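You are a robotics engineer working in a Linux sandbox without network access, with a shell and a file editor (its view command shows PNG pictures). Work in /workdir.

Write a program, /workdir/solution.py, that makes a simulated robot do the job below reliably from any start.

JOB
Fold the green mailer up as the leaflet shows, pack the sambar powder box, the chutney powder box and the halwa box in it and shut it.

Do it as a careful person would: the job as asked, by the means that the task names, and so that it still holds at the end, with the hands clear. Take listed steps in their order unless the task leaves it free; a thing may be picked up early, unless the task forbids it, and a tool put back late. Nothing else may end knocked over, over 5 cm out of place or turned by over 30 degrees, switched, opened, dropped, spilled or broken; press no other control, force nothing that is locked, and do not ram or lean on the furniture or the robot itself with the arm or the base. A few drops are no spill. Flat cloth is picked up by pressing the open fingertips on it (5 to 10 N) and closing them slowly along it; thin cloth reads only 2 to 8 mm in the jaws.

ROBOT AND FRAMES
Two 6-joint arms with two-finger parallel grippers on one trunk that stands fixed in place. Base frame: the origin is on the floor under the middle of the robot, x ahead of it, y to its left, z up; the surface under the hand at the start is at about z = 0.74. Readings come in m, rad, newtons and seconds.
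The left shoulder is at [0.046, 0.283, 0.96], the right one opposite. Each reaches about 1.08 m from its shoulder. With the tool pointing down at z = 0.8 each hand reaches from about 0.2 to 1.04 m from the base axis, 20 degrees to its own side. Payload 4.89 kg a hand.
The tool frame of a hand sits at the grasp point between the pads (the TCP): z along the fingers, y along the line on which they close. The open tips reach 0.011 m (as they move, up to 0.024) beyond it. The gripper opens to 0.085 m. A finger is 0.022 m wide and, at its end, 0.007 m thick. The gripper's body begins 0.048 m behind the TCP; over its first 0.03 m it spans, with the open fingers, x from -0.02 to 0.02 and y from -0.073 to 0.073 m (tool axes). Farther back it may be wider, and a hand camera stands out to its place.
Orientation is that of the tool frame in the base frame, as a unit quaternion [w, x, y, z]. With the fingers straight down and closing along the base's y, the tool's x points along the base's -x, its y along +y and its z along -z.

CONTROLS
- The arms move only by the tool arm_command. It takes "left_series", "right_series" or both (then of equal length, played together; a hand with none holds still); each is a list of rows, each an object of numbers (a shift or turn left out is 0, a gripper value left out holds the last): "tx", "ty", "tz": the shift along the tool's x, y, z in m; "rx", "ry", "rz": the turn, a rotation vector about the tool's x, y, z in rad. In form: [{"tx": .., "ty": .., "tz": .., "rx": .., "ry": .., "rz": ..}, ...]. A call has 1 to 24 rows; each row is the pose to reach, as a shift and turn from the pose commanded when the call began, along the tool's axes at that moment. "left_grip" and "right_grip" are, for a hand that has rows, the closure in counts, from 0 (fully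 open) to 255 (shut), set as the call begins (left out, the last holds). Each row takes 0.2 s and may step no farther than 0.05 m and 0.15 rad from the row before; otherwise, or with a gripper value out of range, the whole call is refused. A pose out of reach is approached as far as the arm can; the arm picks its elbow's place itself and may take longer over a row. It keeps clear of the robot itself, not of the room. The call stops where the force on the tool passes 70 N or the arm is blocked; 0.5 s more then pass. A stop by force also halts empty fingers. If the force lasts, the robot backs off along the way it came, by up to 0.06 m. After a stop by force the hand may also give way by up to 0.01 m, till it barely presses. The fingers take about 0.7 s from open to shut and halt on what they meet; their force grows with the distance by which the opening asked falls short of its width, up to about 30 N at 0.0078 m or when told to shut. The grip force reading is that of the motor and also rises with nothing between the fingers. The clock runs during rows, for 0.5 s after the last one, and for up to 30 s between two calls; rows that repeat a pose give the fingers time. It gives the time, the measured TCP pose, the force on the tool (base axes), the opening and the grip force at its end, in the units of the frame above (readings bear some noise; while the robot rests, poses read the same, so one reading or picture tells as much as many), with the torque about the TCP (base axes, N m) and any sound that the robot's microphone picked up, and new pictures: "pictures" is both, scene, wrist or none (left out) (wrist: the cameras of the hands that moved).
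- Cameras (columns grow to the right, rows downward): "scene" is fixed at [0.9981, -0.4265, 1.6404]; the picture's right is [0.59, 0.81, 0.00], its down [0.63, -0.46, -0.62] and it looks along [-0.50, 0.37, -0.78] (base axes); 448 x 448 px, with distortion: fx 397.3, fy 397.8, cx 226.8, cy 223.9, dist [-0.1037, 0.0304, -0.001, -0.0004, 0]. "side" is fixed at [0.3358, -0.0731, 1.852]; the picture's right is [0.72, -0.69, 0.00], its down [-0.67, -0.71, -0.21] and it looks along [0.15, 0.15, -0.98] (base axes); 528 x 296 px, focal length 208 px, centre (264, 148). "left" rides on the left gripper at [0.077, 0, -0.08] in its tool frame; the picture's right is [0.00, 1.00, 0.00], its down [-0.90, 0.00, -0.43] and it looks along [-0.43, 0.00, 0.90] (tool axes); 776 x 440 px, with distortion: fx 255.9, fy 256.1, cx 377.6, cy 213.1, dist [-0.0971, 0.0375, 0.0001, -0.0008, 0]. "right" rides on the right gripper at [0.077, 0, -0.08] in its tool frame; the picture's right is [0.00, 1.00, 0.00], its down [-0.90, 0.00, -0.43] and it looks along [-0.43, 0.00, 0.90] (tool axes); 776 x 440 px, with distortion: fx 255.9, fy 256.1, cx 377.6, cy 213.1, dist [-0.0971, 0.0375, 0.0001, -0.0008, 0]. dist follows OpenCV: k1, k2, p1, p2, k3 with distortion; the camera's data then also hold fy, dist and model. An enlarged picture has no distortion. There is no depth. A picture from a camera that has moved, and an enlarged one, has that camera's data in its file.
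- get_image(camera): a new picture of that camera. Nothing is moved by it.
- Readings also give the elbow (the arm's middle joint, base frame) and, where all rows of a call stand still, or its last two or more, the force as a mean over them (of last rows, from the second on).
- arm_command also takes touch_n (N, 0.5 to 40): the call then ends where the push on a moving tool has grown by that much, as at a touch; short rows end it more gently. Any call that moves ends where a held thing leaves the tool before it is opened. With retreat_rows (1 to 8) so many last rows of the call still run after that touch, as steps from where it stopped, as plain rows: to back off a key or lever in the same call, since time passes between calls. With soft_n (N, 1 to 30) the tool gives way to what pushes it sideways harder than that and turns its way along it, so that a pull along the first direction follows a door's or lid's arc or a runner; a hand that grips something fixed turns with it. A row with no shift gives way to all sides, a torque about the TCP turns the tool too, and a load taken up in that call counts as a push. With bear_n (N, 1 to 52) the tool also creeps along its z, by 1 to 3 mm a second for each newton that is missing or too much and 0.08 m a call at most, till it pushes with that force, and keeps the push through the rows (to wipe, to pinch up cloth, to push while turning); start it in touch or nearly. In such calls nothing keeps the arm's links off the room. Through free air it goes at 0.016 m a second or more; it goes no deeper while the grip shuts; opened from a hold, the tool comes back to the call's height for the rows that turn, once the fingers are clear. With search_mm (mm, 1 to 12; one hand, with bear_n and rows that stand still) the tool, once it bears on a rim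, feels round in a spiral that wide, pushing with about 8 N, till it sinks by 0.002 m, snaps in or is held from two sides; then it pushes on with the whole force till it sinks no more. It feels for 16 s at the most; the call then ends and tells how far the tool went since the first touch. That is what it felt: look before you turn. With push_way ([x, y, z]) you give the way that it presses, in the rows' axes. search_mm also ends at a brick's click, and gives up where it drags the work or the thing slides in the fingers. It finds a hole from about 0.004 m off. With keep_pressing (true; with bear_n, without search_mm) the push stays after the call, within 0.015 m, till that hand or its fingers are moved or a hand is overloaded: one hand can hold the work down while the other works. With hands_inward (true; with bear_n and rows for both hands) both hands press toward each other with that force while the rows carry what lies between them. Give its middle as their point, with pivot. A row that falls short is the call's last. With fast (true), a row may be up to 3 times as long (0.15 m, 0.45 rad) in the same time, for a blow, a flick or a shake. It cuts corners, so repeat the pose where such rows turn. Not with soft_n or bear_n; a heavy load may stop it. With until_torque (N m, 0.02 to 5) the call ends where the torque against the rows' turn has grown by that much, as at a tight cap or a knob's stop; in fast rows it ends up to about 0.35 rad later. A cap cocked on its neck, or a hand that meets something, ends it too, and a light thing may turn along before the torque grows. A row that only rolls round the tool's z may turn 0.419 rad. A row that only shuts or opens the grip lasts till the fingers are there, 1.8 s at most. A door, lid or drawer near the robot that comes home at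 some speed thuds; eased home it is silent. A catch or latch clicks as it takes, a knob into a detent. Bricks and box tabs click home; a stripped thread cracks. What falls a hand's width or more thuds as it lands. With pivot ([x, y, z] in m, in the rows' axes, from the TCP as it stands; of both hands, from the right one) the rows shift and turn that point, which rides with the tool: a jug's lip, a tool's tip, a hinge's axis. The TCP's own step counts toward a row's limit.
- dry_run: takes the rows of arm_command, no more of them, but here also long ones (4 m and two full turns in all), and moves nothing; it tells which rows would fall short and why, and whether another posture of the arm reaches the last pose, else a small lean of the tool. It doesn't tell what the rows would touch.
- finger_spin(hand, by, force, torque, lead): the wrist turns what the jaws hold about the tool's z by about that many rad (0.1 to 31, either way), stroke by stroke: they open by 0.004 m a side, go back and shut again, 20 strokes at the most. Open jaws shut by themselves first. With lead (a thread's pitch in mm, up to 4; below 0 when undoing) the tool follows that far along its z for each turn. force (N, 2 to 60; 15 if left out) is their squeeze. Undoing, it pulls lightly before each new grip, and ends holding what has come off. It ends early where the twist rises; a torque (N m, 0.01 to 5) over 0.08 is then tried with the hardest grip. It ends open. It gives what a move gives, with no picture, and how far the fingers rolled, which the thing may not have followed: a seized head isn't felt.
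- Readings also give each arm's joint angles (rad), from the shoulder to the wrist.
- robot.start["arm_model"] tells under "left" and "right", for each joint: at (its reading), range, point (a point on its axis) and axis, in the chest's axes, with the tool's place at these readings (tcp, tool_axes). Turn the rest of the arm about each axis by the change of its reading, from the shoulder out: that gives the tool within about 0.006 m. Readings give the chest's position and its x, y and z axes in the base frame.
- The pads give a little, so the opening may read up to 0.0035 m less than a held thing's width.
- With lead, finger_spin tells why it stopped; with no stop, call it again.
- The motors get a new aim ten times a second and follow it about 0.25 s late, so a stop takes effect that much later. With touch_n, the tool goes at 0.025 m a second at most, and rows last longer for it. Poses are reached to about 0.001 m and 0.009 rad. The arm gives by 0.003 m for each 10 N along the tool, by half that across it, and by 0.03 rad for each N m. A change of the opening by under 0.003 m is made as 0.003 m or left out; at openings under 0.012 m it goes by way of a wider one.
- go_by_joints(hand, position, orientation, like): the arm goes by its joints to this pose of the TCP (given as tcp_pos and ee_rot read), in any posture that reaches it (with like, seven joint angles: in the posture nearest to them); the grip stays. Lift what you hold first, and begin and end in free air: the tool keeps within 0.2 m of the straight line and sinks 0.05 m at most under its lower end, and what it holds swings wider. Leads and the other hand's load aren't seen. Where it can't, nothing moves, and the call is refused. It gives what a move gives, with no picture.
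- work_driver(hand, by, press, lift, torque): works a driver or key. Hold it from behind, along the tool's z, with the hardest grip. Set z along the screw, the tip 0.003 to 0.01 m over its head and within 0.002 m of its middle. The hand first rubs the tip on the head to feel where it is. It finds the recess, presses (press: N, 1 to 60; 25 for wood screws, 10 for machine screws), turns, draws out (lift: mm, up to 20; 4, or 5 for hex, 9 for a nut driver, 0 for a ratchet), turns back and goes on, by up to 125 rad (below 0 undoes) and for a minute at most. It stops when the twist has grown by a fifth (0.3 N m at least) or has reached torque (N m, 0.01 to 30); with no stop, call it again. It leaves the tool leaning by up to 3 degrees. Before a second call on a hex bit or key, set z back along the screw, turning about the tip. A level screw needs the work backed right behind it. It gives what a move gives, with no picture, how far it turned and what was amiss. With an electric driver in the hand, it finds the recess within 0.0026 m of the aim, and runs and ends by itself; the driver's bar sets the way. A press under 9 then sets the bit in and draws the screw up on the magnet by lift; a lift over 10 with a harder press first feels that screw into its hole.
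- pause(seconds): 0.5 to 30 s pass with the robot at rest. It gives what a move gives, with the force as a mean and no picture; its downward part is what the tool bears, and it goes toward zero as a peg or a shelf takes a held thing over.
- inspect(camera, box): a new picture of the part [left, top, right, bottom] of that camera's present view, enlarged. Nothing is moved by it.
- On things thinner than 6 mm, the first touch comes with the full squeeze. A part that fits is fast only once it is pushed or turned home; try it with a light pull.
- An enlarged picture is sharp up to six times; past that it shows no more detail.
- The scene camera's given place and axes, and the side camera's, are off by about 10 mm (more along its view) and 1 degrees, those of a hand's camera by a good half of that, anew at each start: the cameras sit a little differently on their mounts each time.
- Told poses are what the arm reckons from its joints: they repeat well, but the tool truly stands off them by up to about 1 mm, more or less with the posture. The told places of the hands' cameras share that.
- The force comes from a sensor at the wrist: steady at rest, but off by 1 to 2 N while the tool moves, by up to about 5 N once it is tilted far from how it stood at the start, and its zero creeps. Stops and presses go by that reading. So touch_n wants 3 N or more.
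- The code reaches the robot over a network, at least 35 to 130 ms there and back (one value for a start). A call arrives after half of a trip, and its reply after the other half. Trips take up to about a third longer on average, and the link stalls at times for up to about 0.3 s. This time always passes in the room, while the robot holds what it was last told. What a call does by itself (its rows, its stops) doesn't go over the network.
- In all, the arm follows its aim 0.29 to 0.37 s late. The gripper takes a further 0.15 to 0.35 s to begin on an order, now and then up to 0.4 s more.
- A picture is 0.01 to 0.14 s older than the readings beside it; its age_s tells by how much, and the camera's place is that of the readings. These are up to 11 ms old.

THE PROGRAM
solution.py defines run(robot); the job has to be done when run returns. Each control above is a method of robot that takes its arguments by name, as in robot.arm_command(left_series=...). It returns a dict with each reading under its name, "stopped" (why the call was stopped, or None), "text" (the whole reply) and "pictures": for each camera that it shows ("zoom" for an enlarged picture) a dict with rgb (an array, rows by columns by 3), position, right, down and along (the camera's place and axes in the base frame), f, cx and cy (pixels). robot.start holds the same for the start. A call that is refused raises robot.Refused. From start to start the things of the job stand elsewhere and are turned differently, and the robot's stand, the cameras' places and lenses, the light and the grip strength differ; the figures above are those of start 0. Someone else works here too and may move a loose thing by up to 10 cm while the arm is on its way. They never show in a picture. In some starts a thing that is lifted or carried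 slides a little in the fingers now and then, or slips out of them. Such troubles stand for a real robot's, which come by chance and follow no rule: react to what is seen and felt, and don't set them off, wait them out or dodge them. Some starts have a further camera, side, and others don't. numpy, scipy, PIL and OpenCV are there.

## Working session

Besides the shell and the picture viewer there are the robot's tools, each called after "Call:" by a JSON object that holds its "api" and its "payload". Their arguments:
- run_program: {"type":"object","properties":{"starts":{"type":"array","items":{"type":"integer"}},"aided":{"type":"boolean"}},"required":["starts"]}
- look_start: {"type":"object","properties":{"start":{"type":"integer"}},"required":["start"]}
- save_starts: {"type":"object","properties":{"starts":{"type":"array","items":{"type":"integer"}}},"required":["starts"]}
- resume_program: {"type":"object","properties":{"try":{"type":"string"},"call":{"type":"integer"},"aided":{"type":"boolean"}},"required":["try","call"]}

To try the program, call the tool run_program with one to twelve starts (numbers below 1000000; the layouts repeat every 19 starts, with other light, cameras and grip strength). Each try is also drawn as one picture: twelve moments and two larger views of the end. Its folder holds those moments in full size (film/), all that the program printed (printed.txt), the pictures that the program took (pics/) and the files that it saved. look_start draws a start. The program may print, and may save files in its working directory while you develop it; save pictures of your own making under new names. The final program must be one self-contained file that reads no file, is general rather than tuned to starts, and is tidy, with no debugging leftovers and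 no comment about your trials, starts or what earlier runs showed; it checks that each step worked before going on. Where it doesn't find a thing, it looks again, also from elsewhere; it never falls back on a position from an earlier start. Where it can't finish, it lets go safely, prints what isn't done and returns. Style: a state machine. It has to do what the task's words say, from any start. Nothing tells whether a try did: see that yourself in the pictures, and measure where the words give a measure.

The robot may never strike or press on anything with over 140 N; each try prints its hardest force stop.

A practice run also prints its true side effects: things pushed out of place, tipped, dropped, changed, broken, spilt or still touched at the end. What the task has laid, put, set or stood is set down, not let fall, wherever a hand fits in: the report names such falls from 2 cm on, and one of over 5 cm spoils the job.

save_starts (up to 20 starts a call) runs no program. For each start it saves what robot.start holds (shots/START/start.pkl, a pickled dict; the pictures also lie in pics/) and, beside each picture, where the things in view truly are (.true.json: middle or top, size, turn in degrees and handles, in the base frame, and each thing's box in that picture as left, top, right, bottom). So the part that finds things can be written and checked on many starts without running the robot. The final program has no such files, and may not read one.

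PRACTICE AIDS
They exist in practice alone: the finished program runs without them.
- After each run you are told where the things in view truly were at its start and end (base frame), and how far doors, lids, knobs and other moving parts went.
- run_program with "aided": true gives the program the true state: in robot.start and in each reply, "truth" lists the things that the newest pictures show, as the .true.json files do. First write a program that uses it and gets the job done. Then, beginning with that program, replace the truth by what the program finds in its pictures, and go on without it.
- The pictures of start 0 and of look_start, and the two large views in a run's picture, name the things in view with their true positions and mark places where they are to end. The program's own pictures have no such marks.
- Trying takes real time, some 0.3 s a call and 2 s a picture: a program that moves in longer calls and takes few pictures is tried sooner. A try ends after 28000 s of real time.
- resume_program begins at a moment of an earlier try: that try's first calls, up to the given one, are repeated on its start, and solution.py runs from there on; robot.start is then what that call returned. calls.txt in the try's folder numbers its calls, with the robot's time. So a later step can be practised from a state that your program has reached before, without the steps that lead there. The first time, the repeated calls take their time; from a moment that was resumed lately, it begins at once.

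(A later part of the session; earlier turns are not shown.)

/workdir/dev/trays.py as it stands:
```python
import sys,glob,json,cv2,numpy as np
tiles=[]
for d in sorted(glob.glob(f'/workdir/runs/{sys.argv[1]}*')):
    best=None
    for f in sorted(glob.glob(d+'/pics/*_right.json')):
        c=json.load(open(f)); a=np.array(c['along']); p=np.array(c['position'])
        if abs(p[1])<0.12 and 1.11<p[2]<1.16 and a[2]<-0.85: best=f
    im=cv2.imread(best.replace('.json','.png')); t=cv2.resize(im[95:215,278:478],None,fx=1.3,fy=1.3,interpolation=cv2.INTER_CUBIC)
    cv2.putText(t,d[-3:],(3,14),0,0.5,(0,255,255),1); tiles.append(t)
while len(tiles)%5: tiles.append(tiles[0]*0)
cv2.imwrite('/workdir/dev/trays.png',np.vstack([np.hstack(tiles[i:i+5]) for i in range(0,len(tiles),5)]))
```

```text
truly, parts that move: green mailer left inner wall turns from 90 (shut) to 0 (open) degrees: 0 at the start, 0 to 109.2 on the way, 85.7 at the end; green mailer left wall top turns from 90 (shut) to 0 (open) degrees: 0 at the start, -0.1 to 99.5 on the way, 93.6 at the end; green mailer left front ear turns from 90 (shut) to 0 (open) degrees: -0 at the start, -22.5 to 153.5 on the way, 89.5 at the end; green mailer left outer wall turns from 90 (shut) to 0 (open) degrees: -0 at the start, -0.1 to 90.3 on the way, 89.6 at the end; green mailer right lid wing turns from 90 (shut) to 0 (open) degrees: 0 at the start, 0 to 162.9 on the way, 95.4 at the end; green mailer right back ear turns from 90 (shut) to 0 (open) degrees: 0 at the start, -10.6 to 147.1 on the way, 89.5 at the end; green mailer left back ear turns from 90 (shut) to 0 (open) degrees: 0 at the start, -26.7 to 150.1 on the way, 89.5 at the end; green mailer lid turns from 90 (shut) to 0 (open) degrees: -0 at the start, -6.4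 to 91.2 on the way, 91.2 at the end
The mailer is folded, packed and shut.

start 511: the program ran to its end; ended at 861 s after 463 calls; force stops 0; side effects: none; picture: runs/090_start511/film.png
truly, at the start (base frame, m): green mailer middle [0.593, -0.047, 0.741], turned 124.0 degrees; sambar powder box middle [0.659, 0.189, 0.75], turned -135.0 degrees; green mailer inside top [0.59, -0.049, 0.743], turned 124.0 degrees; chutney powder box middle [0.606, 0.363, 0.75], turned -152.0 degrees; halwa box middle [0.372, -0.308, 0.75], turned 4.0 degrees; green mailer left inner wall middle [0.709, -0.221, 0.741], turned to 0.0 degrees (shut 90.0, open 0.0); green mailer left wall top middle [0.69, -0.193, 0.741], turned to 0.0 degrees (shut 90.0, open 0.0); green mailer right inner wall middle [0.478, 0.128, 0.741], turned to 0.0 degrees (shut 90.0, open 0.0); green mailer left back ear middle [0.591, -0.207, 0.741], turned to 0.0 degrees (shut 90.0, open 0.0); green mailer right wall top middle [0.497, 0.099, 0.741], turned to 0.0 degrees (shut 90.0, open 0.0); green mailer right front ear middle [0.596, 0.113, 0.741], turned to -0.0 degrees (shut 90.0, open 0.0); green mailer left outer wall middle [0.671, -0.164, 0.741], turned to -0.0 degrees (shut 90.0, open 0.0); green mailer right outer wall middle [0.516, 0.07, 0.741], turned to -0.0 degrees (shut 90.0, open 0.0); green mailer left lid wing middle [0.507, -0.248, 0.741], turned to 0.0 degrees (shut 90.0, open 0.0); green mailer right back ear middle [0.445, 0.013, 0.741], turned to 0.0 degrees (shut 90.0, open 0.0); green mailer left front ear middle [0.742, -0.107, 0.741], turned to -0.0 degrees (shut 90.0, open 0.0)
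truly, at the end (base frame, m): green mailer middle [0.463, -0.001, 0.741], turned -92.0 degrees; sambar powder box middle [0.464, 0.058, 0.753], turned 177.0 degrees; green mailer inside top [0.467, -0.001, 0.743], turned -92.0 degrees; chutney powder box middle [0.459, -0.058, 0.753], turned 178.0 degrees; halwa box middle [0.466, 0.0, 0.753], turned -2.0 degrees; green mailer right wall top middle [0.461, -0.106, 0.804], turned to 92.9 degrees (shut 90.0, open 0.0); green mailer left wall top middle [0.466, 0.105, 0.804], turned to 93.3 degrees (shut 90.0, open 0.0); green mailer right front ear middle [0.427, -0.105, 0.772], turned to 89.5 degrees (shut 90.0, open 0.0); green mailer left front ear middle [0.432, 0.105, 0.772], turned to 89.5 degrees (shut 90.0, open 0.0); green mailer right lid wing middle [0.461, -0.095, 0.779], turned to 95.4 degrees (shut 90.0, open 0.0); green mailer left lid wing middle [0.466, 0.094, 0.779], turned to 96.4 degrees (shut 90.0, open 0.0); green mailer right outer wall middle [0.461, -0.109, 0.773], turned to 89.6 degrees (shut 90.0, open 0.0); green mailer lid middle [0.464, -0.001, 0.802], turned to 91.1 degrees (shut 90.0, open 0.0); green mailer right inner wall middle [0.461, -0.102, 0.773], turned to 86.5 degrees (shut 90.0, open 0.0); green mailer left outer wall middle [0.466, 0.108, 0.773], turned to 89.6 degrees (shut 90.0, open 0.0); green mailer left inner wall middle [0.466, 0.101, 0.773], turned to 86.1 degrees (shut 90.0, open 0.0)
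truly, parts that move: green mailer left inner wall turns from 90 (shut) to 0 (open) degrees: 0 at the start, 0 to 108.7 on the way, 86.1 at the end; green mailer left wall top turns from 90 (shut) to 0 (open) degrees: 0 at the start, -0.2 to 99.4 on the way, 93.3 at the end; green mailer right inner wall turns from 90 (shut) to 0 (open) degrees: 0 at the start, 0 to 110.1 on the way, 86.5 at the end; green mailer left back ear turns from 90 (shut) to 0 (open) degrees: 0 at the start, -27.8 to 151.4 on the way, 89.5 at the end; green mailer right wall top turns from 90 (shut) to 0 (open) degrees: 0 at the start, -0.1 to 94.7 on the way, 92.9 at the end; green mailer right front ear turns from 90 (shut) to 0 (open) degrees: -0 at the start, -24.9 to 150.8 on the way, 89.5 at the end; green mailer left outer wall turns from 90 (shut) to 0 (open) degrees: -0 at the start, -0.1 to 90.3 on the way, 89.6 at the end; green mailer right outer wall turns from 90 (shut) to 0 (open) degrees: -0 at the start, -0 to 90.4 on the way, 89.6 at the end
The mailer is folded, packed and shut.
```

```bash
cd /workdir && python dev/trays.py 090 && python - <<'E'
import glob,cv2,numpy as np
tiles=[]
for d in sorted(glob.glob('/workdir/runs/090_*')):
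    f=sorted(glob.glob(d+'/pics/*_right.png'))[-1]
    t=cv2.resize(cv2.imread(f)[20:260,240:540],None,fx=0.72,fy=0.72,interpolation=cv2.INTER_AREA)
    cv2.putText(t,d[-3:],(3,14),0,0.5,(0,255,255),1); tiles.append(t)
cv2.imwrite('/workdir/dev/ends.png',np.vstack([np.hstack(tiles[i:i+6]) for i in range(0,12,6)]))
E
cmp solution.py runs/090_start511/solution.py && echo "solution.py is the file that ran"; grep -nE "open\(|pickle|truth|\.note\(|imwrite|exec\(|start [0-9]|trial" solution.py; grep -n "print(" solution.py; cat runs/089_*/printed.txt runs/090_*/printed.txt | sort | uniq -c
```

```text
solution.py is the file that ran
1518:                print(f"While {STATES[state][0]}: {trouble}")
1522:                print("The mailer is folded, packed and shut.")
1526:        print("Not done:", ", ".join(STATES[name][0] for name in order[order.index(state):]))
1534:            print(f"While putting a box back: {trouble}")
     15 The mailer is folded, packed and shut.
      1 While packing the boxes: the chutney box is no longer held
```

View /workdir/dev/trays.png

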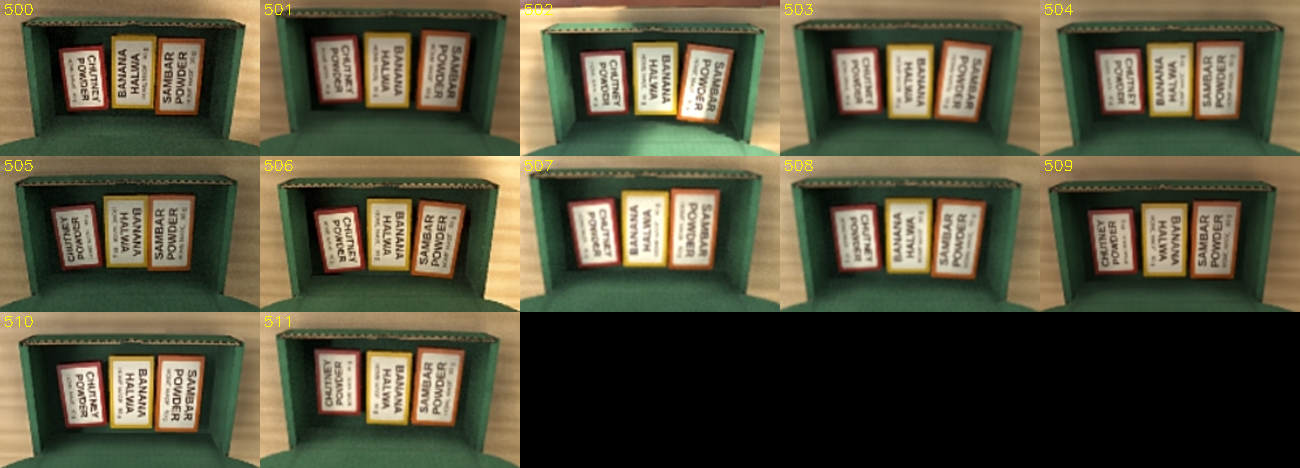

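View /workdir/dev/ends.png

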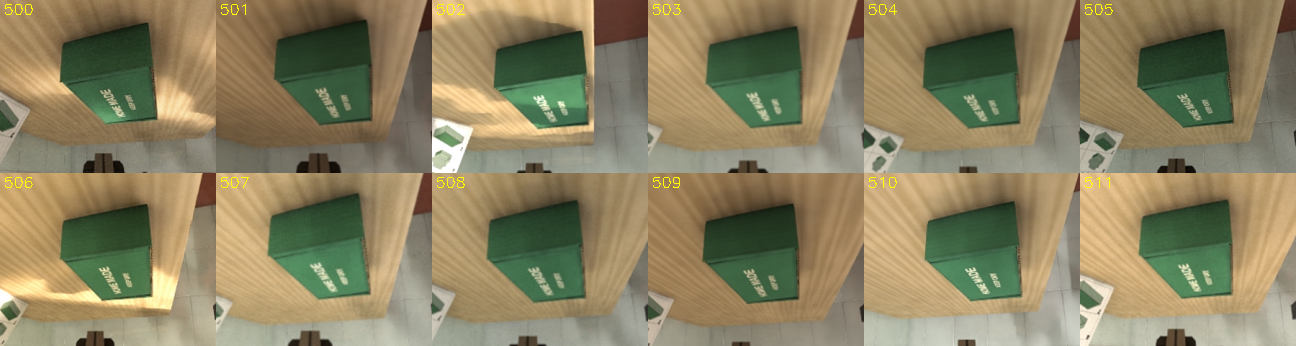

